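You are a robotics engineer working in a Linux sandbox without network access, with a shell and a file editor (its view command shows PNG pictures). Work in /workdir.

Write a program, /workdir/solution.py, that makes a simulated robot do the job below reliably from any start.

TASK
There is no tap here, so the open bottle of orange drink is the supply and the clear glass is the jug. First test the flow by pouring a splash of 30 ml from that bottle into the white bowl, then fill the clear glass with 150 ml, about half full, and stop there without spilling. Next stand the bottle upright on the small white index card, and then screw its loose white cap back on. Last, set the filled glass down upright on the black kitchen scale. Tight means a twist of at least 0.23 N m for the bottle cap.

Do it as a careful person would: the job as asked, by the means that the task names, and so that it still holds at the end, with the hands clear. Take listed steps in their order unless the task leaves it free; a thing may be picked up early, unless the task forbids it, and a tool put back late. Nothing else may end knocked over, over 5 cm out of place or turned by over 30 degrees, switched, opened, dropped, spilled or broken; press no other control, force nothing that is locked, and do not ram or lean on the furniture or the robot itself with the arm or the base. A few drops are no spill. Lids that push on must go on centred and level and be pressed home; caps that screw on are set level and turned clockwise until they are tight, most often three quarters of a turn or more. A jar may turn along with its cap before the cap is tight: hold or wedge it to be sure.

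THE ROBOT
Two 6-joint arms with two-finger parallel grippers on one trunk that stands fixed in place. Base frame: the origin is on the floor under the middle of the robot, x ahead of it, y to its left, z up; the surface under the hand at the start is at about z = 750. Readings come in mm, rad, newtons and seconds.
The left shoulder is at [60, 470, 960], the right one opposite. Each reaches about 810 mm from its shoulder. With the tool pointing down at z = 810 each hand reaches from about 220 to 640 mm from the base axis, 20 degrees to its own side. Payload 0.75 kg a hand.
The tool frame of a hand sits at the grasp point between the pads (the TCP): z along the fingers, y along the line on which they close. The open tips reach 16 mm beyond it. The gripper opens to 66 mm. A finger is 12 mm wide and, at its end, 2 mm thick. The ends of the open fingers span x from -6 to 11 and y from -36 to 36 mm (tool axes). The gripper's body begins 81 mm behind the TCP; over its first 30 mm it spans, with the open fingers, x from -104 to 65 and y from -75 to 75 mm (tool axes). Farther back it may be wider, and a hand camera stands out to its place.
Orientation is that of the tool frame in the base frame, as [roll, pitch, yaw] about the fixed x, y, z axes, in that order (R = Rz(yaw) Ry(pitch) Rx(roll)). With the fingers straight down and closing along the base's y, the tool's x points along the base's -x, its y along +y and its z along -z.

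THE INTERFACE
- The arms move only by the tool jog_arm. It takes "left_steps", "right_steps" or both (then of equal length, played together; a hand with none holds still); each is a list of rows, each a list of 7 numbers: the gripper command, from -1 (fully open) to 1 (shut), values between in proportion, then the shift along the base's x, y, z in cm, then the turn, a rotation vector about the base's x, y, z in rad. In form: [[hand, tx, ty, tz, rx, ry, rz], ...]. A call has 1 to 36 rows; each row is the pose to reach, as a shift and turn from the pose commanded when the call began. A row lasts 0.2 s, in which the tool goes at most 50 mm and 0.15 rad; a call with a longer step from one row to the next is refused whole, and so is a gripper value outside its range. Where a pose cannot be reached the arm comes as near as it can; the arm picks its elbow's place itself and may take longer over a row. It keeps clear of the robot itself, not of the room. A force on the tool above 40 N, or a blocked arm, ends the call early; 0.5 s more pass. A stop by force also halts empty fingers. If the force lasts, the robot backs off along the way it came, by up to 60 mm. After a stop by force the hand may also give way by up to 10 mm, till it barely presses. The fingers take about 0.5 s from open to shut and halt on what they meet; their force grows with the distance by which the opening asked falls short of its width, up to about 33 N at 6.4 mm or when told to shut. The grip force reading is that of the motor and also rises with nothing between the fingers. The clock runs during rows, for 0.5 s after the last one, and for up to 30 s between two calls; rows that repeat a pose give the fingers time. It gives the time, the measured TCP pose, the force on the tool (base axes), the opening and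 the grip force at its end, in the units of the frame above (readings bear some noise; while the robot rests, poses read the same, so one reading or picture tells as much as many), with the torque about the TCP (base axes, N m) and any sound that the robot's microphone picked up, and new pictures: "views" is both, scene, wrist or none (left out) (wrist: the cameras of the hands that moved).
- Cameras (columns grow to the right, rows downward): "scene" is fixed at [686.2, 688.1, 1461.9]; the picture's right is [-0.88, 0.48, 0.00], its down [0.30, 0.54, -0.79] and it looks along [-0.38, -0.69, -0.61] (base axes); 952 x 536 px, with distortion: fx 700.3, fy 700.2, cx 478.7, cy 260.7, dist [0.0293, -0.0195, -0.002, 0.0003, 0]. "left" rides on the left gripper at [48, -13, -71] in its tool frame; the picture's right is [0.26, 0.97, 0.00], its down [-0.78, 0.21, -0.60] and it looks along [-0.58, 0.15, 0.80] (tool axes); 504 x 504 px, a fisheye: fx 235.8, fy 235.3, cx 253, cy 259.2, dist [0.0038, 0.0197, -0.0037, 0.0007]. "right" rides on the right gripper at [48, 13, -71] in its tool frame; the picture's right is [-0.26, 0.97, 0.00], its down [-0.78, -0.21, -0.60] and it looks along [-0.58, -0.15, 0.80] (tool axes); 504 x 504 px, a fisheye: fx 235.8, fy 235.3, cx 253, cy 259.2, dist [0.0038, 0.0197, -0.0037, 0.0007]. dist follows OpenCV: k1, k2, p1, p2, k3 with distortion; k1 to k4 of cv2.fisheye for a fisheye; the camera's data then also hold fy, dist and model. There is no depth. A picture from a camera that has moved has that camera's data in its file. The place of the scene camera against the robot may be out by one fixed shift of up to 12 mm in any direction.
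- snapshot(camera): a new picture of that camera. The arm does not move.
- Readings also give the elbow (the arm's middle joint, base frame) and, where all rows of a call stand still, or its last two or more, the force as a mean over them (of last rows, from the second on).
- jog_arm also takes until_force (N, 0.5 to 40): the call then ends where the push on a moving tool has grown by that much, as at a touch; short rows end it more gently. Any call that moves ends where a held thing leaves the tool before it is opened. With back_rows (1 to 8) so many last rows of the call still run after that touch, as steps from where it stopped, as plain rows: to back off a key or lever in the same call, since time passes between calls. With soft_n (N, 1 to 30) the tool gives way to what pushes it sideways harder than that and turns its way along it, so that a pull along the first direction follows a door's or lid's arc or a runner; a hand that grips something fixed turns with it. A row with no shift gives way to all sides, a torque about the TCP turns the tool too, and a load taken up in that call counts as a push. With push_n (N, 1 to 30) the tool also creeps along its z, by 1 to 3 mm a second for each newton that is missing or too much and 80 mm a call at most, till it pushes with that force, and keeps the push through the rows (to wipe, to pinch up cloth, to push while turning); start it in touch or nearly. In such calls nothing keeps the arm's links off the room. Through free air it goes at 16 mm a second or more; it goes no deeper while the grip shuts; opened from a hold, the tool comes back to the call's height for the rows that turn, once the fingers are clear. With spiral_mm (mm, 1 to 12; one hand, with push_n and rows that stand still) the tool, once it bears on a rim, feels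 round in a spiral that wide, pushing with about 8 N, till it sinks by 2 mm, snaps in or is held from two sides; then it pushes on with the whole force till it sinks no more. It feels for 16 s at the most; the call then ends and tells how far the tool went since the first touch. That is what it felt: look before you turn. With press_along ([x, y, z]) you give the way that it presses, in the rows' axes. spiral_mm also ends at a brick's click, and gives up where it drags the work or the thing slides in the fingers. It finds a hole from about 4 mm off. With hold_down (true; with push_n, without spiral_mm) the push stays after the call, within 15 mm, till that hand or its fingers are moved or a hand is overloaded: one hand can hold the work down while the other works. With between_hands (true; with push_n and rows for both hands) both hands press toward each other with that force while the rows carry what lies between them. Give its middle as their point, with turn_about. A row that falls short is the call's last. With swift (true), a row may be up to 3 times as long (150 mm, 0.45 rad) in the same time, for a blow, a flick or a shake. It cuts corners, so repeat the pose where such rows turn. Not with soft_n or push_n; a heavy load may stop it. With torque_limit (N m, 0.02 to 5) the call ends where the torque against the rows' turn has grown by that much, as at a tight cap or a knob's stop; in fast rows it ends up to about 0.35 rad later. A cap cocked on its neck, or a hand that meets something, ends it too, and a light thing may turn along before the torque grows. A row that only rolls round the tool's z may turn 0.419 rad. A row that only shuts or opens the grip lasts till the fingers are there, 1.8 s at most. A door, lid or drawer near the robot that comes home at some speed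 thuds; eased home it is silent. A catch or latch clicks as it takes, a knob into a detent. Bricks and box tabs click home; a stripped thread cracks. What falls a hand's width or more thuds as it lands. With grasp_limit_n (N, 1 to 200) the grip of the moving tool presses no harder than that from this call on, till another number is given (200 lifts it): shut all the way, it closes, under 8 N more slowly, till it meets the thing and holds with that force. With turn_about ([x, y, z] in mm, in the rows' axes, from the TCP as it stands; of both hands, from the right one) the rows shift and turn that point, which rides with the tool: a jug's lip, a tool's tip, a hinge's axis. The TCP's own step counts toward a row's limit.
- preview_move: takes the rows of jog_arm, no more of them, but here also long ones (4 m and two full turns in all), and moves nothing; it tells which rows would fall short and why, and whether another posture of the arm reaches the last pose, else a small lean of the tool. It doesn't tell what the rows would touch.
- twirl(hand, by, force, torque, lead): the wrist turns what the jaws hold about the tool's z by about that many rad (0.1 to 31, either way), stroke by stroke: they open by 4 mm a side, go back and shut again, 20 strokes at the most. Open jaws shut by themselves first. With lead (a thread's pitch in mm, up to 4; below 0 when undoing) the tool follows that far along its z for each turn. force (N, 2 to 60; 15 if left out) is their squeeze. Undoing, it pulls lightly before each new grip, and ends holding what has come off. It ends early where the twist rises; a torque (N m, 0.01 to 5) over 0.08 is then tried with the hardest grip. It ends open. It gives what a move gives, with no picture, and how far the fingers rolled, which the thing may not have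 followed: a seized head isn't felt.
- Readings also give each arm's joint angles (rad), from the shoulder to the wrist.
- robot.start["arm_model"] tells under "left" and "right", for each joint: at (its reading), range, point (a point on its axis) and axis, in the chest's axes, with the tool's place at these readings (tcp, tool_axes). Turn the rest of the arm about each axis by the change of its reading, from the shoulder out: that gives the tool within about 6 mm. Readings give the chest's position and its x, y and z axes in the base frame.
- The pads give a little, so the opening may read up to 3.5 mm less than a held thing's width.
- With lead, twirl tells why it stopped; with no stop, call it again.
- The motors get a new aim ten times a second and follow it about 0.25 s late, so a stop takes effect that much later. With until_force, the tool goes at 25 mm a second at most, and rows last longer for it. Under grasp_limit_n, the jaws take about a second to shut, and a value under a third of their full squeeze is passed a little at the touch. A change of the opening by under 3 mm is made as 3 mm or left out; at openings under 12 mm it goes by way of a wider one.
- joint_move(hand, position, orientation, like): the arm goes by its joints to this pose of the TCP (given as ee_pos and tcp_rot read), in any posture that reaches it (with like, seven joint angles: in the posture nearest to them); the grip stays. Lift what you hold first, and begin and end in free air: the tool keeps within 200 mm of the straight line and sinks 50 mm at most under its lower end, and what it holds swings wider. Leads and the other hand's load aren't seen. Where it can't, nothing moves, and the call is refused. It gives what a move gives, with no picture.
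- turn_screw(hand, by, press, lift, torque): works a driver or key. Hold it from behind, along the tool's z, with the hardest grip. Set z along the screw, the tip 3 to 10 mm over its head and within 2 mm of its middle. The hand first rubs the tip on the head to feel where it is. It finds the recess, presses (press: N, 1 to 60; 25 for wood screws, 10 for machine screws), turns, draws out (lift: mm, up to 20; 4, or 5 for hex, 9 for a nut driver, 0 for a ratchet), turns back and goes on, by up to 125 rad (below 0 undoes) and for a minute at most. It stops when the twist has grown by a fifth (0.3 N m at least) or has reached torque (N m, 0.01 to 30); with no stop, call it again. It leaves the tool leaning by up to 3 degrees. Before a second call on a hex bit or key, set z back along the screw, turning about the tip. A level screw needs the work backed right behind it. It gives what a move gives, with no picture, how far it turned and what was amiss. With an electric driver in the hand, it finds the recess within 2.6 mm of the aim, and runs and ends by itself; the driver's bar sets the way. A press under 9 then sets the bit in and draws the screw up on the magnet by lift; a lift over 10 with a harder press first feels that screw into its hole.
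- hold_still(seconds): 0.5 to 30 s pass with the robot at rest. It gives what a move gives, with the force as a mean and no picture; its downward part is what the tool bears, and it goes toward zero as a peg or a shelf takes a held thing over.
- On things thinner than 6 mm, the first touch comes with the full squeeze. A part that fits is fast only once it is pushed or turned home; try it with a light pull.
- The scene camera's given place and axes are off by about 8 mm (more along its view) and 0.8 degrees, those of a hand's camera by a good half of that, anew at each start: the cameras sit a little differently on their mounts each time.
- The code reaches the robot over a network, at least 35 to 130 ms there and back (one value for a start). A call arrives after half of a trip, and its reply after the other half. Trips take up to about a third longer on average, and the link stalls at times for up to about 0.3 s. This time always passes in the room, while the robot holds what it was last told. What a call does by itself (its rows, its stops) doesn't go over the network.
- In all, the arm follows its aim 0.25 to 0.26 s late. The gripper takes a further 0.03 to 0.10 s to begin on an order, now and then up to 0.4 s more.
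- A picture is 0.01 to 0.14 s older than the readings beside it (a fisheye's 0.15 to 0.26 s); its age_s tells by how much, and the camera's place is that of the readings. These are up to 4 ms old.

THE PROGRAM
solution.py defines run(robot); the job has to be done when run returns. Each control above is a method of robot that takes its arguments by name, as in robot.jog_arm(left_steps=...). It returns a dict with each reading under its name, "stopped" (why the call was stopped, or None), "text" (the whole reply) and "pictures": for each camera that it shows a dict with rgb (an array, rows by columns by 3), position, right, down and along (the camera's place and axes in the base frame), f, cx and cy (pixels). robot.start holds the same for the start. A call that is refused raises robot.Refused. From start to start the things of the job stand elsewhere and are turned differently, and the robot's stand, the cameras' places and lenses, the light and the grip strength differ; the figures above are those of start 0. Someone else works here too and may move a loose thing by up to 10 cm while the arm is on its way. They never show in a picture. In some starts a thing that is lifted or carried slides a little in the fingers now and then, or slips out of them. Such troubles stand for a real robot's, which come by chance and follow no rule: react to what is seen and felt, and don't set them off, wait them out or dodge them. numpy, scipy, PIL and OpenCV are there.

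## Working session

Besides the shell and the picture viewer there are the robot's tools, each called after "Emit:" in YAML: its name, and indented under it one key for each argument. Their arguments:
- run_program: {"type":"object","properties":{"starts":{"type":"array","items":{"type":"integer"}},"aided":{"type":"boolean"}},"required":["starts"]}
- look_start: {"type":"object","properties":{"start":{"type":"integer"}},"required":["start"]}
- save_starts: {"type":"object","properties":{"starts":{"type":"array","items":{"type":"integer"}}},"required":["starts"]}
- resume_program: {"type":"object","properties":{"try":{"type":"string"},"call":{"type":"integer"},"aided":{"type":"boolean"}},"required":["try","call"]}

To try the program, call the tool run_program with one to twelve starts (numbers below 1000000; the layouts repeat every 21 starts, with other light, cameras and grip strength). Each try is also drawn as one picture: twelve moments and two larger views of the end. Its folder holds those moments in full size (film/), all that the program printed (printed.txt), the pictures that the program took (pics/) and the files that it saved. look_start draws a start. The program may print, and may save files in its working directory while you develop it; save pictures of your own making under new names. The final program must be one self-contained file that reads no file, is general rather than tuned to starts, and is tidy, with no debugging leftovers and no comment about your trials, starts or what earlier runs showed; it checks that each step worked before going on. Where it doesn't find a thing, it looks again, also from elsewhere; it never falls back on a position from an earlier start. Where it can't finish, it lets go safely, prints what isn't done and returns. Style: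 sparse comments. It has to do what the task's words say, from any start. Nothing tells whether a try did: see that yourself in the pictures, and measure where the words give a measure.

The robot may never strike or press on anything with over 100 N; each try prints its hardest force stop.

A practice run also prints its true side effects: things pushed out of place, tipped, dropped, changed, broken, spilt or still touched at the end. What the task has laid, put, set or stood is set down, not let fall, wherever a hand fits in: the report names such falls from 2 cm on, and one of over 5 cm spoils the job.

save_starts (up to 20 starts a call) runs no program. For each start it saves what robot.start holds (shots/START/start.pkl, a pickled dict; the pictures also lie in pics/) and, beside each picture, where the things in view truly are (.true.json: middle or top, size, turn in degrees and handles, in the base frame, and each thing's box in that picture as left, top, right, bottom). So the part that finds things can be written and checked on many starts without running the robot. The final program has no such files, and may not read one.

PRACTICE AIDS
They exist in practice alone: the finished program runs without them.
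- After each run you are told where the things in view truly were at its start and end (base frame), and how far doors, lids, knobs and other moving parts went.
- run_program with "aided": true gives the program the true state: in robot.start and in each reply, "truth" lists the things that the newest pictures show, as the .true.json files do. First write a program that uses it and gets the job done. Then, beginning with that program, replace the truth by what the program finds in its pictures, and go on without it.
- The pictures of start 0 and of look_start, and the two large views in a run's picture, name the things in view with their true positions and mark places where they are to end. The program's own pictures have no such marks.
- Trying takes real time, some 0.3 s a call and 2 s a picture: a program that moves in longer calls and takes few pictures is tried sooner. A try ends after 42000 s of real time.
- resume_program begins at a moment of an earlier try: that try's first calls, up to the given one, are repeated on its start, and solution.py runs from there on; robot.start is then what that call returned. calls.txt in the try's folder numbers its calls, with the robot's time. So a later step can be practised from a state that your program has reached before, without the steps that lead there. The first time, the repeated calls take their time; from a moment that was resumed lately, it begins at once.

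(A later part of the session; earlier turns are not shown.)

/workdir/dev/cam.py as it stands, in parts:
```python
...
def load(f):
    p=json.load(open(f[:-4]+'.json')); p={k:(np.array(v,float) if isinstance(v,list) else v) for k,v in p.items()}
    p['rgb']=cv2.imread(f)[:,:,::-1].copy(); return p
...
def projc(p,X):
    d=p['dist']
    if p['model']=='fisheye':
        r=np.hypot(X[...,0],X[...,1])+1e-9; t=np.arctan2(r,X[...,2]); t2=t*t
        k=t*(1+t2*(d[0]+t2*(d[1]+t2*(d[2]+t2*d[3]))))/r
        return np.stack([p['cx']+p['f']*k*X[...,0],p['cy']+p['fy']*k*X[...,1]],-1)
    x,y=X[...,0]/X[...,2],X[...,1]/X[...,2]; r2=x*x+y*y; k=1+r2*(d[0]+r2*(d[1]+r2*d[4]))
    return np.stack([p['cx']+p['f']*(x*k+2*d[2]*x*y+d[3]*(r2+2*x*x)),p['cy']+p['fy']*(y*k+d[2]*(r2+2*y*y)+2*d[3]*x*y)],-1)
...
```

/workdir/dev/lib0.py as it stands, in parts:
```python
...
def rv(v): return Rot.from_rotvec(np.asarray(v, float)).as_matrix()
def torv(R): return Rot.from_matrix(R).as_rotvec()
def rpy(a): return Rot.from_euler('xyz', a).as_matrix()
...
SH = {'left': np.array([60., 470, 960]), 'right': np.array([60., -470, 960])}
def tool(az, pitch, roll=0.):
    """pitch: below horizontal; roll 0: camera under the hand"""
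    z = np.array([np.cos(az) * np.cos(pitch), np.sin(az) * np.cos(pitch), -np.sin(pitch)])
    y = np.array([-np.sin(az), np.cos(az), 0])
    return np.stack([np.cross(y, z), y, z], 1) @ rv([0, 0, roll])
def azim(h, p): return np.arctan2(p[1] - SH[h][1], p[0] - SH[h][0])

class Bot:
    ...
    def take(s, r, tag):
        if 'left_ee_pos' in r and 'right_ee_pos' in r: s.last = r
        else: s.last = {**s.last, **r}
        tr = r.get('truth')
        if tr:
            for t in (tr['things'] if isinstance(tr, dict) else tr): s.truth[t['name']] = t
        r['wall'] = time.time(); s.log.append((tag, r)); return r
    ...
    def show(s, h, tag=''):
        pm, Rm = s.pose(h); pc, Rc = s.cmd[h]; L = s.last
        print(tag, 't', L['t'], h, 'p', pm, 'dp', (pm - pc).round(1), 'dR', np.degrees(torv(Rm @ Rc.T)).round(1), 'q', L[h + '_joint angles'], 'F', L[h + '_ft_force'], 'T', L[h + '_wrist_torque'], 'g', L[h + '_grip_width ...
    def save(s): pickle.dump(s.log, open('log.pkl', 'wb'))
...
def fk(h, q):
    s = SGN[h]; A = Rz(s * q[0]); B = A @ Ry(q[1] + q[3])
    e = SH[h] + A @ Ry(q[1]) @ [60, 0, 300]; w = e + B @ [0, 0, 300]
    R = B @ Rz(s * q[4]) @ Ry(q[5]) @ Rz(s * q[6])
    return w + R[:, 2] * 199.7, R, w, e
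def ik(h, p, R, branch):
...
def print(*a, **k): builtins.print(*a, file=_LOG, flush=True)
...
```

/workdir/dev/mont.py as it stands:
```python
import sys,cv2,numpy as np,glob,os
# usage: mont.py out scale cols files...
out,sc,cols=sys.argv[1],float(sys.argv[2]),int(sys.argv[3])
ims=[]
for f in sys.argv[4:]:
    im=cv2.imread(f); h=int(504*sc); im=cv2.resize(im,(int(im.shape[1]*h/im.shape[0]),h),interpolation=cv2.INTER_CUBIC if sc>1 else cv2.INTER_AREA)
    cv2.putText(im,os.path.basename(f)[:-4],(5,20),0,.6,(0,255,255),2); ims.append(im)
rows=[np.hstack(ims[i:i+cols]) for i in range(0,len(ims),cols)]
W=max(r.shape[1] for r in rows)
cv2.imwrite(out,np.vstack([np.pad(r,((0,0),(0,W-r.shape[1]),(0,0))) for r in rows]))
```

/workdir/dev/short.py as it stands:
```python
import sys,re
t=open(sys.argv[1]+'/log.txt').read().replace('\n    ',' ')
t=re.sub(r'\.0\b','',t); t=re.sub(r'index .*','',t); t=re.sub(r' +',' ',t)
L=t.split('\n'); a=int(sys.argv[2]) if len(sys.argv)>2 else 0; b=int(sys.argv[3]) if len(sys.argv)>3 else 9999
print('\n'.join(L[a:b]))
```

```bash
cd /workdir; ls -la --time-style=full-iso runs/013_start7 runs/013_start2 runs/013_start12 | cut -c1-130; ls -la --time-style=full-iso runs/013_start7/* | tail -8 | cut -c1-140; cat runs/013_start7/*.txt | tail -30 | cut -c1-200; python3 -c "
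import pickle,time
for s in (2,12):
    L=pickle.load(open(f'runs/013_start{s}/log.pkl','rb'))
    print(s,len(L),time.ctime(L[0][1]['wall']),time.ctime(L[-1][1]['wall']))
"; python3 dev/short.py runs/013_start12 8 | cut -c1-200
```

```text
runs/013_start12:
total 23404
drwxr-xr-x  4 agent agent     4096 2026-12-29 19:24:10.368684952 +0000 .
drwxr-xr-x 19 agent agent     4096 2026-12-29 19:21:22.840677886 +0000 ..
-rw-r--r--  1 agent agent     2234 1970-01-01 00:00:00.000000000 +0000 calls.txt
drwxr-xr-x  2 agent agent     4096 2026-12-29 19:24:10.352684951 +0000 film
-rw-r--r--  1 agent agent  1260090 1970-01-01 00:00:00.000000000 +0000 film.png
-rw-r--r--  1 agent agent    28415 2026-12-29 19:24:02.896684637 +0000 fl.pkl
-rw-r--r--  1 agent agent 22624307 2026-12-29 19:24:02.892684637 +0000 log.pkl
-rw-r--r--  1 agent agent    10264 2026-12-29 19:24:02.880684636 +0000 log.txt
drwxr-xr-x  2 agent agent     4096 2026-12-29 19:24:02.875094146 +0000 pics
-rw-r--r--  1 agent agent        0 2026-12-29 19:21:23.028211385 +0000 printed.txt
-rw-r--r--  1 agent agent    13608 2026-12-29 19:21:22.762400755 +0000 solution.py

runs/013_start2:
total 23584
drwxr-xr-x  4 agent agent     4096 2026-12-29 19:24:28.460685715 +0000 .
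drwxr-xr-x 19 agent agent     4096 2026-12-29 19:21:22.840677886 +0000 ..
-rw-r--r--  1 agent agent     2436 1970-01-01 00:00:00.000000000 +0000 calls.txt
drwxr-xr-x  2 agent agent     4096 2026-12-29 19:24:28.448685715 +0000 film
-rw-r--r--  1 agent agent  1390569 1970-01-01 00:00:00.000000000 +0000 film.png
-rw-r--r--  1 agent agent    31995 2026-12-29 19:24:20.898994448 +0000 fl.pkl
-rw-r--r--  1 agent agent 22672503 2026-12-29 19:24:20.892685396 +0000 log.pkl
-rw-r--r--  1 agent agent     9425 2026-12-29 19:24:20.880685395 +0000 log.txt
drwxr-xr-x  2 agent agent     4096 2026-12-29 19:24:20.873703100 +0000 pics
-rw-r--r--  1 agent agent        0 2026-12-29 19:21:23.113453136 +0000 printed.txt
-rw-r--r--  1 agent agent    13608 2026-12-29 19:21:22.845476184 +0000 solution.py

runs/013_start7:
total 36
drwxr-xr-x  4 agent agent  4096 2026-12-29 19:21:23.280677905 +0000 .
drwxr-xr-x 19 agent agent  4096 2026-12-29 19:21:22.840677886 +0000 ..
drwxr-xr-x  2 agent agent  4096 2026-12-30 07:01:22.922449379 +0000 .link
-rw-r--r--  1 agent agent  1552 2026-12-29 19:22:01.364679511 +0000 log.txt
drwxr-xr-x  2 agent agent  4096 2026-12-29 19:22:01.357898971 +0000 pics
-rw-r--r--  1 agent agent     0 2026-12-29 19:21:22.918089566 +0000 printed.txt
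-rw-r--r--  1 agent agent 13608 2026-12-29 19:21:22.650625275 +0000 solution.py
-rw-r--r-- 1 agent agent    270 1970-01-01 00:00:00.000000000 +0000 024_right.json
-rw-r--r-- 1 agent agent 335995 1970-01-01 00:00:00.000000000 +0000 024_right.png
-rw-r--r-- 1 agent agent    272 1970-01-01 00:00:00.000000000 +0000 026_right.json
-rw-r--r-- 1 agent agent 335359 1970-01-01 00:00:00.000000000 +0000 026_right.png
-rw-r--r-- 1 agent agent    270 1970-01-01 00:00:00.000000000 +0000 032_right.json
-rw-r--r-- 1 agent agent 336069 1970-01-01 00:00:00.000000000 +0000 032_right.png
-rw-r--r-- 1 agent agent    273 1970-01-01 00:00:00.000000000 +0000 038_right.json
-rw-r--r-- 1 agent agent 334292 1970-01-01 00:00:00.000000000 +0000 038_right.png
pitch 0.7707963267948958
 t 19.4 r [541.8, 33.9, 946.0] err [-1.2 -0.1 -2. ] [-0.4 -0.1  0.3] 2 F [22.2, 22.1, 0.8] T [-0.39, 0.24, 0.01] g 66.0 0.0
 t 21.1 r [541.4, 35.4, 948.2] err [-1.2 -0.1 -2. ] [-0.4 -0.1  0.3] 2 F [12.1, 13.7, 0.4] T [-0.07, -0.15, -0.02] g 38.8 31.6
     sports [545.0, 32.0, 853.0] y25.0 t1
     sports [543.0, 37.0, 870.0] y27.0 t6
STOPPED stopped in row 2 (right hand): the force on the tool passed its limit at 40 N (the readings are from after the stop); the commanded pose is now the measured one
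     sports [539.0, 29.0, 859.0] y27.0 t5
STOPPED stopped in row 4 (right hand): the force on the tool passed its limit at 40 N (the readings are from after the stop); the commanded pose is now the measured one
down t 28.9 r [541.7, 27.3, 956.5] err [ 10.1 164.9   0.5] [-0.9  0.7 10.7] 0 F [-8.1, -9.8, -4.2] T [-0.01, -0.05, 0.01] g 35.0 33.1
STOPPED stopped in row 4 (right hand): the force on the tool passed its limit at 40 N (the readings are from after the stop); the commanded pose is now the measured one
down t 30.3 r [542.8, 25.9, 954.2] err [ 11.2 163.5   4.2] [-1.1  0.6 10.5] 0 F [-14.4, -15.7, -6.5] T [0.36, -0.33, 0.02] g 35.0 32.9
up t 31.9 r [542.9, 30.0, 963.4] err [0.1 4.1 8.2] [ 0.8 -1.   0.4] 0 F [-13.1, -17.3, -9.9] T [0.15, -0.17, 0.13] g 35.0 32.5
open t 33.5 r [542.5, 32.1, 967.0] err [0.1 4.1 8.2] [ 0.8 -1.   0.4] 0 F [-5.6, -7.7, -5.8] T [0.01, 0.09, 0.01] g 66.0 0.0
     sports [541.0, 45.0, 852.0] y17.0 t0
     sports [541.0, 45.0, 852.0] y17.0 t0 index  [532.0, -135.0, 751.0] y3.0 t0
2 131 Tue Dec 29 19:21:23 2026 Tue Dec 29 19:24:20 2026
12 121 Tue Dec 29 19:21:23 2026 Tue Dec 29 19:24:02 2026
centre cap t 50.9 r [379.7, -140.3, 767.5] err [-0.1 -0.1 -0.3] [-0.1 -0.2 -0.1] 1 F [-5.5, -4.4, 5] T [0.32, -0.33, 0] g 39.4 32.7 bottle [382, -139, 758] y-91 t0
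grip cap t 60 r [379.1, -138.9, 768.2] err [ 0.5 -0.2 0.8] [-0.1 -0.1 -0. ] 1 F [-1.3, -0.3, 9.8] T [-0.24, 0.41, 0.1] g 40 32.5 bottle [379, -136, 758] y-90 t1
up t 65.7 r [379.9, -139.5, 1008.9] err [-0.1 0.5 0.9] [ 0.1 -0. 0.1] 2 F [-10.7, -11.7, -4.7] T [0.3, -0.17, 0.04] g 40 33.3 bottle [383, -139, 999] y-93 t2 bottle [479, -260, 991] y-60 t3 sports [47
over t 72.1 r [474.4, -259.1, 981.2] err [-0.2 0.3 -0.2] [ 0.1 -0.1 -0.3] 1 F [1.9, 0.7, 5.1] T [-0.2, 0.34, 0.03] g 40 33.1 bottle [477, -260, 972] y-60 t3 sports [477, -260, 854] y-108 t0
over t 73.1 r [474.8, -258.9, 980.5] err [ 0.4 0.2 -0.7] [0. 0.2 0.1] 0 F [-11.5, -6.7, -3.1] T [-0.03, 0.06, -0.05] g 40 33.2 bottle [477, -259, 971] y-60 t3 sports [477, -260, 854] y-108 t0
set t 74.4 r [474.1, -258.5, 973.1] err [-0.3 0.6 -0.1] [-0.2 -0.2 -0.3] 0 F [4.5, 1.8, 6.7] T [-0.24, 0.24, -0.02] g 40 32.7 bottle [476, -259, 963] y-60 t3 sports [477, -260, 854] y-108 t0
set t 75.3 r [475.5, -258, 972.6] err [1.1 1.1 3.4] [-0.1 -0.6 0. ] 0 F [10.8, 5.4, 15.1] T [-0.31, 0.19, -0.06] g 40 33.1 bottle [478, -258, 963] y-60 t4 sports [477, -260, 854] y-108 t0
turn t 76.8 r [476.1, -257.1, 972.5] err [ 0.6 0.9 -0.1] [ 0.1 -0.1 0.2] F [-9, -3.9, 3.7] T [0.08, -0.12, 0.05] g 39.9 32.3 bottle [478, -257, 963] y-77 t3 sports [478, -260, 854] y-115 t0 
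turn t 78.1 r [474.8, -259.5, 965.8] err [-0.7 -1.5 -6.8] [-0.3 0.8 0. ] F [1.4, 1, 5.6] T [0, -0.2, 0.04] g 39.8 32.2 bottle [477, -260, 956] y-95 t5 sports [477, -260, 854] y-118 t0 
turn t 79.5 r [474.2, -258.3, 965.5] err [-1.3 -0.3 -7.1] [-0.3 0.9 0.1] F [-10.8, -6.8, -2] T [0, 0.02, 0.05] g 39.8 32.4 bottle [476, -259, 956] y-112 t5 sports [477, -260, 854] y-118 t0 
turn t 80.9 r [475.1, -257.5, 966.6] err [-0.4 0.5 -6. ] [-0.3 0.6 -0.2] F [-11.2, -7.4, -2] T [0.05, 0.02, 0.02] g 39.8 32.3 bottle [477, -258, 957] y-129 t3 sports [477, -259, 854] y-118 t1 
turn t 82.2 r [475.8, -258.6, 966.6] err [ 0.3 -0.6 -6. ] [-0.3 0.7 0.1] F [-11.4, -5.8, -1.3] T [-0.02, 0.01, 0.02] g 39.8 32.4 bottle [478, -259, 957] y-146 t3 sports [477, -260, 854] y-118 t0 
turn t 83.6 r [473.8, -256.4, 964.9] err [-1.7 1.6 -7.7] [-0.5 0.8 0.5] F [1.9, -0.2, 4.4] T [0.17, -0.03, 0.06] g 39.9 32.4 bottle [476, -257, 955] y-163 t1 sports [475, -259, 855] y-125 t1 
open t 86.2 r [473.8, -256.3, 965.2] err [-0.3 0. -1.4] [-0.1 0.1 -0.4] 0 F [-14.2, -6.8, -3.5] T [0.06, -0.19, 0.04] g 58.9 0 bottle [474, -261, 955] y-163 t0 sports [474, -261, 854] y-126 t0
regrip t 92.6 r [475.8, -258, 974] err [ 0.3 0.4 -0.3] [0.1 0.1 0. ] 0 F [9.6, 4.7, 0.3] T [0.09, -0.13, 0.02] g 39.9 32.7 bottle [477, -262, 956] y-163 t1 sports [475, -262, 855] y-125 t1
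turn t 93.9 r [474.6, -258.3, 972.4] err [-0.9 -0.3 -0.2] [0.2 0.1 0.7] F [-1.6, 1.3, 11.9] T [-0.34, 0.17, 0.08] g 39.9 32.9 bottle [475, -262, 955] y-180 t0 sports [474, -262, 854] y-127 t0 
turn t 95.3 r [475.1, -258.1, 972.3] err [-0.4 -0.1 -0.3] [ 0.3 0.1 -0.1] F [-8.5, -4, 6.5] T [-0.17, 0.57, 0.09] g 39.9 33.1 bottle [474, -261, 955] y162 t0 sports [474, -261, 854] y-127 t0 
turn t 96.7 r [475, -257.3, 972.3] err [-0.5 0.7 -0.3] [-0. -0.1 0. ] F [-9.6, -5.3, 5] T [-0.19, 0.46, 0.12] g 39.9 33.2 bottle [474, -260, 955] y145 t1 sports [474, -260, 854] y-127 t1 
turn t 98 r [476.3, -259, 972.2] err [ 0.8 -1. -0.4] [-0.1 -0.1 -0.1] F [-8.7, -4.1, 5.1] T [-0.14, 0.44, 0.09] g 39.9 32.6 bottle [475, -260, 954] y127 t0 sports [474, -261, 854] y-127 t0 
turn t 99.4 r [476.4, -259.7, 971.5] err [ 0.9 -1.7 -1.1] [-0.1 -0.1 -0.1] F [2.2, 0.3, 13.3] T [-0.31, -0.18, 0.14] g 40 33.1 bottle [474, -260, 954] y110 t0 sports [474, -260, 854] y-130 t0 
turn t 100.8 r [475.6, -260.3, 971.4] err [ 0.1 -2.3 -1.2] [-0.3 0.1 -0.2] F [12.1, 2.9, 19.6] T [-0.56, 0.69, 0.12] g 39.9 33.2 bottle [474, -259, 954] y93 t0 sports [474, -259, 854] y-130 t0 
open t 103.4 r [473.7, -256.7, 969.8] err [-0.3 0.1 -1.4] [ 0. 0.2 -0.2] 0 F [-6.6, -4.6, 1.7] T [-0.2, 0.23, 0.05] g 58.9 0.1 bottle [474, -260, 954] y93 t0 sports [474, -260, 854] y-130 t0
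regrip t 112.5 r [476.4, -258, 971.7] err [ 0.5 0. -1. ] [-0.2 -0.2 0.2] 2 F [-11.5, -6.5, 0.3] T [-0.07, -0.03, -0.01] g 40 33.3 bottle [478, -261, 954] y93 t1 sports [476, -260, 855] y-130 t1
turn t 113.8 r [475.8, -257.6, 971.1] err [ 0.3 0.4 -1.5] [-0.5 0.2 0.3] F [-9.5, -4, 20.5] T [-0.28, -0.21, 0.14] g 40 32.7 bottle [476, -260, 954] y76 t1 sports [475, -260, 854] y-130 t1 
turn t 115.2 r [475.7, -257.4, 970.9] err [ 0.2 0.6 -1.7] [0. 0.5 0. ] F [-12.9, -4, 23.7] T [-0.31, 0.1, 0.15] g 40 32.9 bottle [476, -259, 954] y58 t0 sports [475, -259, 854] y-131 t0 
turn t 116.5 r [476.6, -257.3, 970.5] err [ 1.1 0.7 -2.1] [ 0.1 0.3 -0.1] F [5.8, 3.9, 33.3] T [-0.24, 0.53, 0.1] g 40 32.5 bottle [476, -259, 953] y41 t1 sports [475, -259, 854] y-131 t1 
turn t 117.9 r [476.9, -258, 970.3] err [ 1.4 0. -2.3] [-0.1 0.1 0.2] F [2.6, 4, 32.5] T [-0.2, 0.12, 0.14] g 40 32.8 bottle [476, -259, 953] y24 t1 sports [475, -259, 854] y-131 t1 
STOPPED stopped in row 3 (right hand): the force on the tool passed its limit at 40 N (the readings are from after the stop); the commanded pose is now the measured one
turn t 118.9 r [476.9, -258.8, 970.4] err [ 1.4 -0.8 -2.2] [-0.2 0. 11.5] F [8.4, 4.5, 6.5] T [-0.18, 0.21, -0.07] g 40 32.7 bottle [477, -259, 953] y18 t1 sports [476, -259, 854] y-130 t1 
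turn t 120.7 r [475.7, -258.7, 969.5] err [ 0.2 -0.7 -3.1] [-0.9 0.1 0.6] F [9.3, 4.2, 25] T [-0.37, 0.22, 0.1] g 40 33.4 bottle [476, -258, 953] y-10 t0 sports [476, -258, 854] y-135 t0 
open t 123.1 r [477.7, -256.3, 963.6] err [ 1.5 1.4 -1.1] [-0.1 0.3 -0.2] 0 F [-1.5, -0.9, 3.8] T [-0.23, 0.26, 0.04] g 59 0.1 bottle [476, -258, 953] y-11 t0 sports [476, -258, 854] y-135 t0
regrip t 132.4 r [474.6, -258.2, 972.6] err [-0.4 -0.1 -0.3] [-0. -0.2 -0.2] 2 F [5, 3.5, -1.4] T [0.2, -0.28, 0.02] g 39.6 32.6 bottle [477, -258, 953] y-10 t1 sports [476, -258, 855] y-135 t1
turn t 133.8 r [475.4, -256.3, 972] err [-0.1 1.7 -0.6] [-0.3 0.4 0.6] F [-16.3, -8.4, 14.3] T [0.13, 0.09, 0.17] g 39.6 33.6 bottle [477, -257, 953] y-27 t1 sports [476, -257, 855] y-137 t1 
turn t 135.1 r [476.8, -256, 971.2] err [ 1.3 2. -1.4] [ 0.2 -0.6 -0.1] F [-0.8, 1.6, 27.3] T [0.12, 0.09, 0.1] g 39.8 32.8 bottle [479, -256, 953] y-45 t1 sports [477, -257, 855] y-137 t1 
turn t 136.5 r [474.8, -256.9, 970.7] err [-0.7 1.1 -1.9] [-0.5 -0.4 0.3] F [6.6, 6.6, 32.3] T [-0.13, 0.22, 0.09] g 39.8 32.5 bottle [477, -257, 952] y-62 t1 sports [476, -258, 854] y-137 t1 
turn t 137.9 r [475.2, -257.7, 970.6] err [-0.3 0.3 -2. ] [-0.3 -0.3 0.2] F [-12, -3.6, 16.7] T [-0.07, -0.02, 0.21] g 39.8 32.8 bottle [477, -258, 952] y-79 t0 sports [477, -258, 854] y-141 t0 
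turn t 139.2 r [478.1, -262, 970.1] err [ 2.6 -4. -2.5] [-0.8 -0.5 0.1] F [-9, -4.8, 14.5] T [-0.16, -0.28, 0.24] g 39.9 33.1 bottle [480, -263, 952] y-96 t0 sports [480, -262, 854] y-156 t0 
open t 141.8 r [479.2, -261.4, 954] err [ 0.4 1.3 -1.4] [-0.1 -0. -0.3] 0 F [-6.9, -3.2, 0.9] T [0.17, -0.12, 0.05] g 59.9 0.1 bottle [481, -262, 952] y-97 t0 sports [481, -262, 854] y-157 t0 bottle [
```

```bash
cd /workdir
ps aux | grep -v grep | grep python | head; python3 - <<'E'
import json,glob
t=json.load(open('shots/4/pics/000_scene.true.json')) if glob.glob('shots/4/pics/000_scene.true.json') else None
print(glob.glob('shots/4/*'),glob.glob('shots/4/*/*'))
if t:
    print(type(t), t.keys() if isinstance(t,dict) else '')
    for k,v in (t.items() if isinstance(t,dict) else []):
        if k!='things': print(k,v)
    for x in (t['things'] if isinstance(t,dict) else t):
        if any(w in x['name'] for w in ('goal','card','bottle','tumbler')): print(x)
E
cat > dev/fitk.py <<'E'
import pickle,glob,numpy as np
src=open('dev/lib0.py').read(); exec(src[:src.index('_LOG')])
np.set_printoptions(precision=2,suppress=True,linewidth=160)
def jac(h,q,k):
    p=fk(h,q)[k]; J=np.zeros((3,7))
    for j in (0,1,3,4,5,6):
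        d=q.copy(); d[j]+=1e-5; J[:,j]=(fk(h,d)[k]-p)/1e-2
    return J
for run in sorted(glob.glob('runs/01[23]*start[28]'))+['runs/012_start12','runs/007_start2']:
    L=pickle.load(open(run+'/log.pkl','rb')); X=[]
    cut=min([r['t'] for t,r in L if t in('tw','j') or r.get('stopped')]+[85 if '013' in run else 60])
    for h,q0,q1,c,d,g in pickle.load(open(run+'/fl.pkl','rb')):
        for t,r in L:
            if t=='q' and np.allclose(r[h+'_joint angles'],q1) and r['t']<cut:
                if g>38: X.append((q1-c,jac(h,q1,0).T@r[h+'_ft_force'],jac(h,q1,2).T@r[h+'_ft_force'],h))
                break
    for hh in SH:
        Y=[x for x in X if x[3]==hh]
        if len(Y)<8: continue
        E=np.array([x[0] for x in Y]); print(run,hh,len(Y))
        for m in (1,2):
          T=np.array([x[m] for x in Y])
          for j in (0,1,3):
            A=np.c_[E[:,[0,1,3,5]],np.ones(len(T))]
            k=np.linalg.lstsq(A,T[:,j],rcond=None)[0]; print('  m',m,'j',j,k,'res %.2f of %.2f'%(np.std(A@k-T[:,j]),np.std(T[:,j])))
E
python3 dev/fitk.py
```

```text
['shots/4/start.pkl', 'shots/4/pics'] ['shots/4/pics/000_scene.png', 'shots/4/pics/000_left.json', 'shots/4/pics/000_left.png', 'shots/4/pics/000_scene.json', 'shots/4/pics/000_scene.true.json', 'shots/4/pics/000_right.true.json', 'shots/4/pics/000_right.png', 'shots/4/pics/000_left.true.json', 'shots/4/pics/000_right.json']
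<class 'dict'> dict_keys(['time_s', 'things'])
time_s 0.0
{'name': 'sports drink bottle', 'centre': [561.0, -68.0, 852.0], 'size': [71.0, 71.0, 204.0], 'yaw': 3.0, 'tilt': 0, 'foot_top_z': [750.0, 954.0], 'box': [544, 257, 605, 372]}
{'name': 'tumbler', 'centre': [552.0, 79.0, 796.0], 'size': [80.0, 78.0, 92.0], 'yaw': -87.0, 'tilt': 0, 'foot_top_z': [750.0, 842.0], 'box': [571, 235, 624, 302]}
{'name': 'index card', 'centre': [545.0, -216.0, 751.0], 'size': [127.0, 76.0, 2.0], 'yaw': 94.0, 'tilt': 0, 'foot_top_z': [750.0, 752.0], 'box': [478, 383, 559, 480]}
{'name': 'bottle cap', 'centre': [430.0, -140.0, 757.0], 'size': [41.0, 41.0, 15.0], 'yaw': -90.0, 'tilt': 0, 'foot_top_z': [750.0, 765.0], 'box': [457, 343, 484, 370]}
runs/012_start2 right 24
  m 1 j 0 [53.73  7.01 17.07 11.95 -0.22] res 0.27 of 0.39
  m 1 j 1 [-116.38   54.6   300.61  173.5    -2.45] res 1.66 of 2.97
  m 1 j 3 [-238.93  -63.37  445.05  339.13   -0.75] res 3.09 of 4.58
  m 2 j 0 [49.97  6.4  15.44 10.88 -0.2 ] res 0.25 of 0.36
  m 2 j 1 [ 71.17 137.38  31.62 -62.82  -2.88] res 0.59 of 3.02
  m 2 j 3 [-51.37  19.42 176.05 102.81  -1.19] res 1.08 of 1.75
runs/012_start8 right 27
  m 1 j 0 [117.83   0.66   5.56   6.29   0.04] res 0.31 of 0.43
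  m 1 j 1 [ 96.24  78.61 243.67 184.42  -2.42] res 1.63 of 2.66
  m 1 j 3 [139.4  -47.8  405.14 395.    -0.7 ] res 2.68 of 4.11
  m 2 j 0 [115.44   0.75   4.83   5.04   0.03] res 0.30 of 0.42
  m 2 j 1 [-51.45 155.    20.66 -70.37  -3.1 ] res 0.29 of 2.87
  m 2 j 3 [ -8.29  28.59 182.13 140.2   -1.38] res 1.05 of 1.66
runs/013_start2 right 35
  m 1 j 0 [60.04  1.59  4.09  7.4  -0.06] res 0.33 of 0.40
  m 1 j 1 [ -6.74  53.73 357.66 287.45  -2.54] res 1.56 of 2.83
  m 1 j 3 [-107.91  -62.2   568.62  553.75   -1.04] res 2.52 of 5.24
  m 2 j 0 [58.93  0.81  3.84  7.75 -0.04] res 0.31 of 0.38
  m 2 j 1 [ 46.5  140.16  17.3  -76.24  -2.98] res 0.54 of 2.95
  m 2 j 3 [-54.67  24.24 228.26 190.05  -1.47] res 1.01 of 1.77
runs/012_start12 right 27
  m 1 j 0 [53.36 -5.58  1.95 10.96  0.12] res 0.26 of 0.33
  m 1 j 1 [ 45.77  64.13 375.27 213.82  -3.77] res 1.19 of 2.73
  m 1 j 3 [136.5  -54.01 592.05 417.76  -2.7 ] res 1.88 of 3.97
  m 2 j 0 [50.08 -5.54  0.71  9.04  0.12] res 0.24 of 0.31
  m 2 j 1 [-22.5  144.58  43.48 -80.16  -3.18] res 0.42 of 2.85
  m 2 j 3 [ 68.23  26.44 260.26 123.78  -2.1 ] res 0.70 of 1.78
```

```bash
cd /workdir; cat > dev/t7.py <<'E'
import pickle,glob,numpy as np
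src=open('dev/lib0.py').read(); exec(src[:src.index('_LOG')])
np.set_printoptions(precision=2,suppress=True,linewidth=160)
flat=lambda a:np.array([np.cos(a),np.sin(a),0])
h='left'
for name,P in (('bottle',[505,-25,946]),('glass',[490,150,897]),('bowlnear',[347,347,890]),('bowlfar',[528,340,890])):
  P=np.array(P,float); az=azim(h,P)
  for off in (-1.2,-.6,-.3,.3,.6,1.2):
    d=flat(az+off); R=tool(az+off,.1,np.pi); s=''
    for br in (1,-1):
      for th in (0,1.5):
        q=ik(h,P,rv(-d*th)@R,br); s+=f' | br{br} t{th} {q[4:]}'
    print(name,'az %.2f off %.1f'%(az,off),q[[0,1,3]],s)
L=pickle.load(open('runs/013_start2/log.pkl','rb')); E=[]
for t,r in L:
  if 'right_ee_pos' in r:
    q=np.array(r['right_joint angles']); p,R=fk('right',q)[:2]; E.append(np.r_[p-r['right_ee_pos'],np.degrees(torv(R@rpy(r['right_tcp_rot']).T))])
print(np.mean(E,0),np.std(E,0)); print(L[0][1]['arm_model']['left'])
E
python3 dev/t7.py
```

```text
bottle az -0.84 off -1.2 [0.53 1.38 0.23]  | br1 t0 [1.47 1.5  1.57] | br1 t1.5 [1.56 1.6  3.04] | br-1 t0 [-1.67 -1.5  -1.57] | br-1 t1.5 [-1.58 -1.6  -0.11]
bottle az -0.84 off -0.6 [0.59 0.89 1.22]  | br1 t0 [1.93 0.89 0.93] | br1 t1.5 [1.92 1.04 2.44] | br-1 t0 [-1.21 -0.89 -2.21] | br-1 t1.5 [-1.22 -1.04 -0.7 ]
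bottle az -0.84 off -0.3 [0.68 0.77 1.47]  | br1 t0 [2.43 0.67 0.55] | br1 t1.5 [2.34 0.84 2.1 ] | br-1 t0 [-0.71 -0.67 -2.59] | br-1 t1.5 [-0.8  -0.84 -1.04]
bottle az -0.84 off 0.3 [0.92 0.73 1.55]  | br1 t0 [-2.43  0.67 -0.55] | br1 t1.5 [-2.72  0.75  1.18] | br-1 t0 [ 0.71 -0.67  2.59] | br-1 t1.5 [ 0.42 -0.75 -1.96]
bottle az -0.84 off 0.6 [1.03 0.8  1.4 ]  | br1 t0 [-1.93  0.89 -0.93] | br1 t1.5 [-2.18  0.9   0.78] | br-1 t0 [ 1.21 -0.89  2.21] | br-1 t1.5 [ 0.96 -0.9  -2.36]
bottle az -0.84 off 1.2 [1.14 1.28 0.42]  | br1 t0 [-1.47  1.5  -1.57] | br1 t1.5 [-1.59  1.4   0.06] | br-1 t0 [ 1.67 -1.5   1.57] | br-1 t1.5 [ 1.55 -1.4  -3.08]
glass az -0.64 off -1.2 [0.26 0.97 1.26]  | br1 t0 [1.49 1.51 0.88] | br1 t1.5 [1.5  1.65 2.42] | br-1 t0 [-1.65 -1.51 -2.26] | br-1 t1.5 [-1.64 -1.65 -0.73]
glass az -0.64 off -0.6 [0.32 0.71 1.86]  | br1 t0 [2.11 1.13 0.49] | br1 t1.5 [2.04 1.28 2.01] | br-1 t0 [-1.03 -1.13 -2.65] | br-1 t1.5 [-1.1  -1.28 -1.13]
glass az -0.64 off -0.3 [0.42 0.63 2.04]  | br1 t0 [2.59 1.04 0.25] | br1 t1.5 [2.47 1.19 1.78] | br-1 t0 [-0.55 -1.04 -2.89] | br-1 t1.5 [-0.67 -1.19 -1.36]
glass az -0.64 off 0.3 [0.76 0.61 2.12]  | br1 t0 [-2.59  1.04 -0.25] | br1 t1.5 [-2.8   1.17  1.36] | br-1 t0 [ 0.55 -1.04  2.89] | br-1 t1.5 [ 0.35 -1.17 -1.78]
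glass az -0.64 off 0.6 [0.9  0.65 1.99]  | br1 t0 [-2.11  1.13 -0.49] | br1 t1.5 [-2.31  1.21  1.14] | br-1 t0 [ 1.03 -1.13  2.65] | br-1 t1.5 [ 0.83 -1.21 -2.  ]
glass az -0.64 off 1.2 [1.02 0.86 1.49]  | br1 t0 [-1.49  1.51 -0.88] | br1 t1.5 [-1.63  1.5   0.71] | br-1 t0 [ 1.65 -1.51  2.26] | br-1 t1.5 [ 1.51 -1.5  -2.43]
bowlnear az -0.40 off -1.2 [-0.23  0.6   2.19]  | br1 t0 [1.27 1.57 0.34] | br1 t1.5 [1.22 1.69 1.83] | br-1 t0 [-1.87 -1.57 -2.8 ] | br-1 t1.5 [-1.92 -1.69 -1.31]
bowlnear az -0.40 off -0.6 [-0.27  0.52  2.61]  | br1 t0 [1.89 1.46 0.03] | br1 t1.5 [1.76 1.56 1.52] | br-1 t0 [-1.25 -1.46 -3.11] | br-1 t1.5 [-1.38 -1.56 -1.63]
bowlnear az -0.40 off -0.3 [-0.14  0.54  2.79]  | br1 t0 [ 2.4   1.58 -0.1 ] | br1 t1.5 [2.19 1.67 1.35] | br-1 t0 [-0.74 -1.58  3.04] | br-1 t1.5 [-0.95 -1.67 -1.79]
bowlnear az -0.40 off 0.3 [0.73 0.59 2.87]  | br1 t0 [-2.4   1.58  0.1 ] | br1 t1.5 [-2.59  1.83  1.66] | br-1 t0 [ 0.74 -1.58 -3.04] | br-1 t1.5 [ 0.55 -1.83 -1.48]
bowlnear az -0.40 off 0.6 [1.01 0.53 2.73]  | br1 t0 [-1.89  1.46 -0.03] | br1 t1.5 [-2.03  1.62  1.61] | br-1 t0 [ 1.25 -1.46  3.11] | br-1 t1.5 [ 1.11 -1.62 -1.54]
bowlnear az -0.40 off 1.2 [1.08 0.56 2.33]  | br1 t0 [-1.27  1.57 -0.34] | br1 t1.5 [-1.37  1.61  1.26] | br-1 t0 [ 1.87 -1.57  2.8 ] | br-1 t1.5 [ 1.77 -1.61 -1.89]
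bowlfar az -0.27 off -1.2 [-0.15  0.86  1.52]  | br1 t0 [1.47 1.53 0.73] | br1 t1.5 [1.46 1.67 2.25] | br-1 t0 [-1.67 -1.53 -2.41] | br-1 t1.5 [-1.68 -1.67 -0.89]
bowlfar az -0.27 off -0.6 [-0.1   0.65  2.05]  | br1 t0 [2.12 1.22 0.38] | br1 t1.5 [2.03 1.36 1.89] | br-1 t0 [-1.02 -1.22 -2.76] | br-1 t1.5 [-1.11 -1.36 -1.25]
bowlfar az -0.27 off -0.3 [0.02 0.59 2.23]  | br1 t0 [2.6  1.17 0.18] | br1 t1.5 [2.46 1.31 1.7 ] | br-1 t0 [-0.54 -1.17 -2.96] | br-1 t1.5 [-0.68 -1.31 -1.44]
bowlfar az -0.27 off 0.3 [0.41 0.57 2.3 ]  | br1 t0 [-2.6   1.17 -0.18] | br1 t1.5 [-2.79  1.31  1.41] | br-1 t0 [ 0.54 -1.17  2.96] | br-1 t1.5 [ 0.35 -1.31 -1.73]
bowlfar az -0.27 off 0.6 [0.57 0.61 2.18]  | br1 t0 [-2.12  1.22 -0.38] | br1 t1.5 [-2.31  1.32  1.24] | br-1 t0 [ 1.02 -1.22  2.76] | br-1 t1.5 [ 0.83 -1.32 -1.9 ]
bowlfar az -0.27 off 1.2 [0.69 0.78 1.72]  | br1 t0 [-1.47  1.53 -0.73] | br1 t1.5 [-1.6   1.54  0.86] | br-1 t0 [ 1.67 -1.53  2.41] | br-1 t1.5 [ 1.54 -1.54 -2.28]
[ 0.26  0.24 -0.19 -0.02  0.01  0.04] [0.31 0.31 0.37 0.06 0.07 0.06]
{'at': [1.04196, 0.18309, 0.0, 1.20393, 0.00017, 1.76854, 1.04126], 'range': [[-3.05433, 3.05433], [-1.81514, 1.22173], [0.0, 0.0], [0.03491, 3.10669], [-3.05433, 3.05433], [-1.8326, 2.19911], [-3.05433, 3.05433]], 'point': [[60.0, 470.0, -48.0], [60.0, 470.0, 0.0], [60.0, 470.0, 0.0], [117.1, 372.3, 284.1], [216.3, 202.5, 320.7], [265.9, 117.6, 339.0], [265.2, 118.9, 234.2]], 'axis': [[0.0, 0.0, -1.0], [0.8634, 0.5046, 0.0], [0.0, 0.0, 0.0], [0.8634, 0.5046, 0.0], [-0.4961, 0.8488, -0.1827], [0.8634, 0.5045, -0.0002], [0.0072, -0.0119, 0.9999]], 'slides': [False, False, False, False, False, False, False], 'tcp': [264.6, 120.0, 139.2], 'tool_axes': [[-1.0, -0.0001, 0.0064], [-0.0001, 0.9999, 0.0119], [-0.0064, 0.0119, -0.9999]]}
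```

```bash
cd /workdir; P=runs/013_start2/pics; ls $P | grep png | tr '\n' ' '; F=$(ls $P/*right.png | sed -n '2p;3p;4p;8p;9p;10p;11p;13p;14p;15p;17p;19p'); python3 dev/mont.py view/a.png 0.8 4 $F
```

```text
000_left.png 000_right.png 000_scene.png 010_right.png 016_right.png 018_right.png 024_right.png 030_right.png 036_right.png 042_right.png 054_right.png 061_right.png 067_right.png 069_right.png 073_right.png 075_right.png 081_right.png 087_right.png 090_right.png 099_right.png 102_right.png 117_right.png 120_right.png 134_right.png 138_right.png 147_right.png 151_right.png 154_right.png 
```

View /workdir/view/a.png

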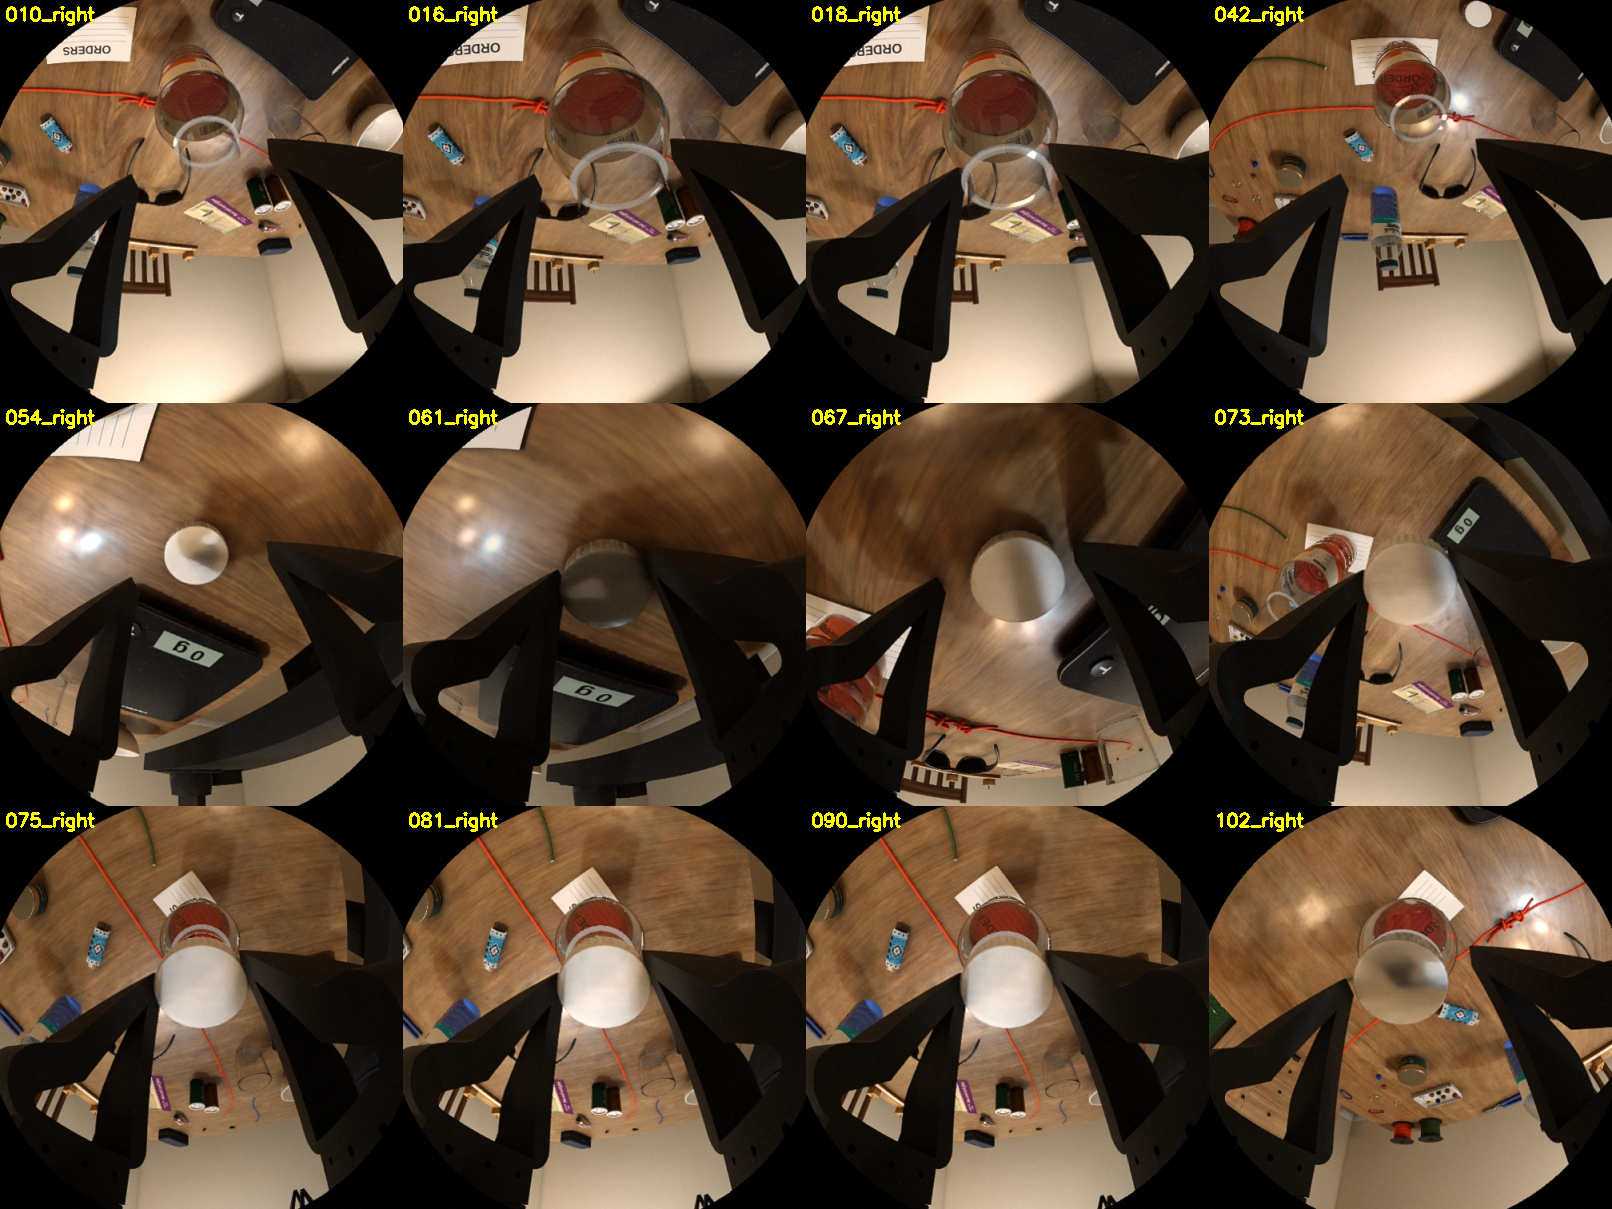

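```bash
cd /workdir; cat > dev/t8.py <<'E'
import sys; sys.path.insert(0,'dev')
from cam import *
from scipy.spatial.transform import Rotation as Rot
p=load('runs/011_start2/pics/021_left.png')
pos=np.array([48,-13,-71.]); A=np.array([[.26,.97,0],[-.78,.21,-.6],[-.58,.15,.8]]).T
out=[]
for ves,(rr,zr,rp,zp,zt,off) in (('bowl',(74,818,38,762,892,20)),('glass',(39,842,35,795,897,0))):
  for dl in (0,12):
    im=p['rgb'][:,:,::-1].copy()
    for sg,col in ((1,(0,255,0)),(-1,(255,255,0))):
        th=np.radians(82); R=Rot.from_rotvec([sg*th,0,0]).as_matrix()@np.array([[0,0,1],[0,-1,0],[1,0,0.]])
        R=R@Rot.from_rotvec([sg*np.radians(-dl),0,0]).as_matrix()
        if R[2,2]>0.01: R=R@Rot.from_rotvec([sg*np.radians(2*dl),0,0]).as_matrix()
        N=np.array([0,0,zt]); T=N-R[:,2]*8; c=np.array([off,-sg*25,0])
        a=np.linspace(0,6.3,80)
        for r,z in ((rr,zr),(rp,zp)):
            P=c+np.c_[r*np.cos(a),r*np.sin(a),0*a+z]; X=((P-T)@R-pos)@A
            for u in projc(p,X): cv2.circle(im,(int(u[0]),int(u[1])),1,col,-1)
        P=np.array([[0,-sg*(11+t*100),zt-15-4900*t*t] for t in np.linspace(0,np.sqrt((zt-15-zp)/4900),15)])
        for u in projc(p,((P-T)@R-pos)@A): cv2.circle(im,(int(u[0]),int(u[1])),2,(0,0,255),-1)
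    cv2.putText(im,f'{ves} d{dl}',(5,20),0,.6,(0,255,255),2); out.append(im)
cv2.imwrite('view/a.png',np.vstack([np.hstack(out[:2]),np.hstack(out[2:])]))
E
python3 dev/t8.py
```

```text
(no output)
```

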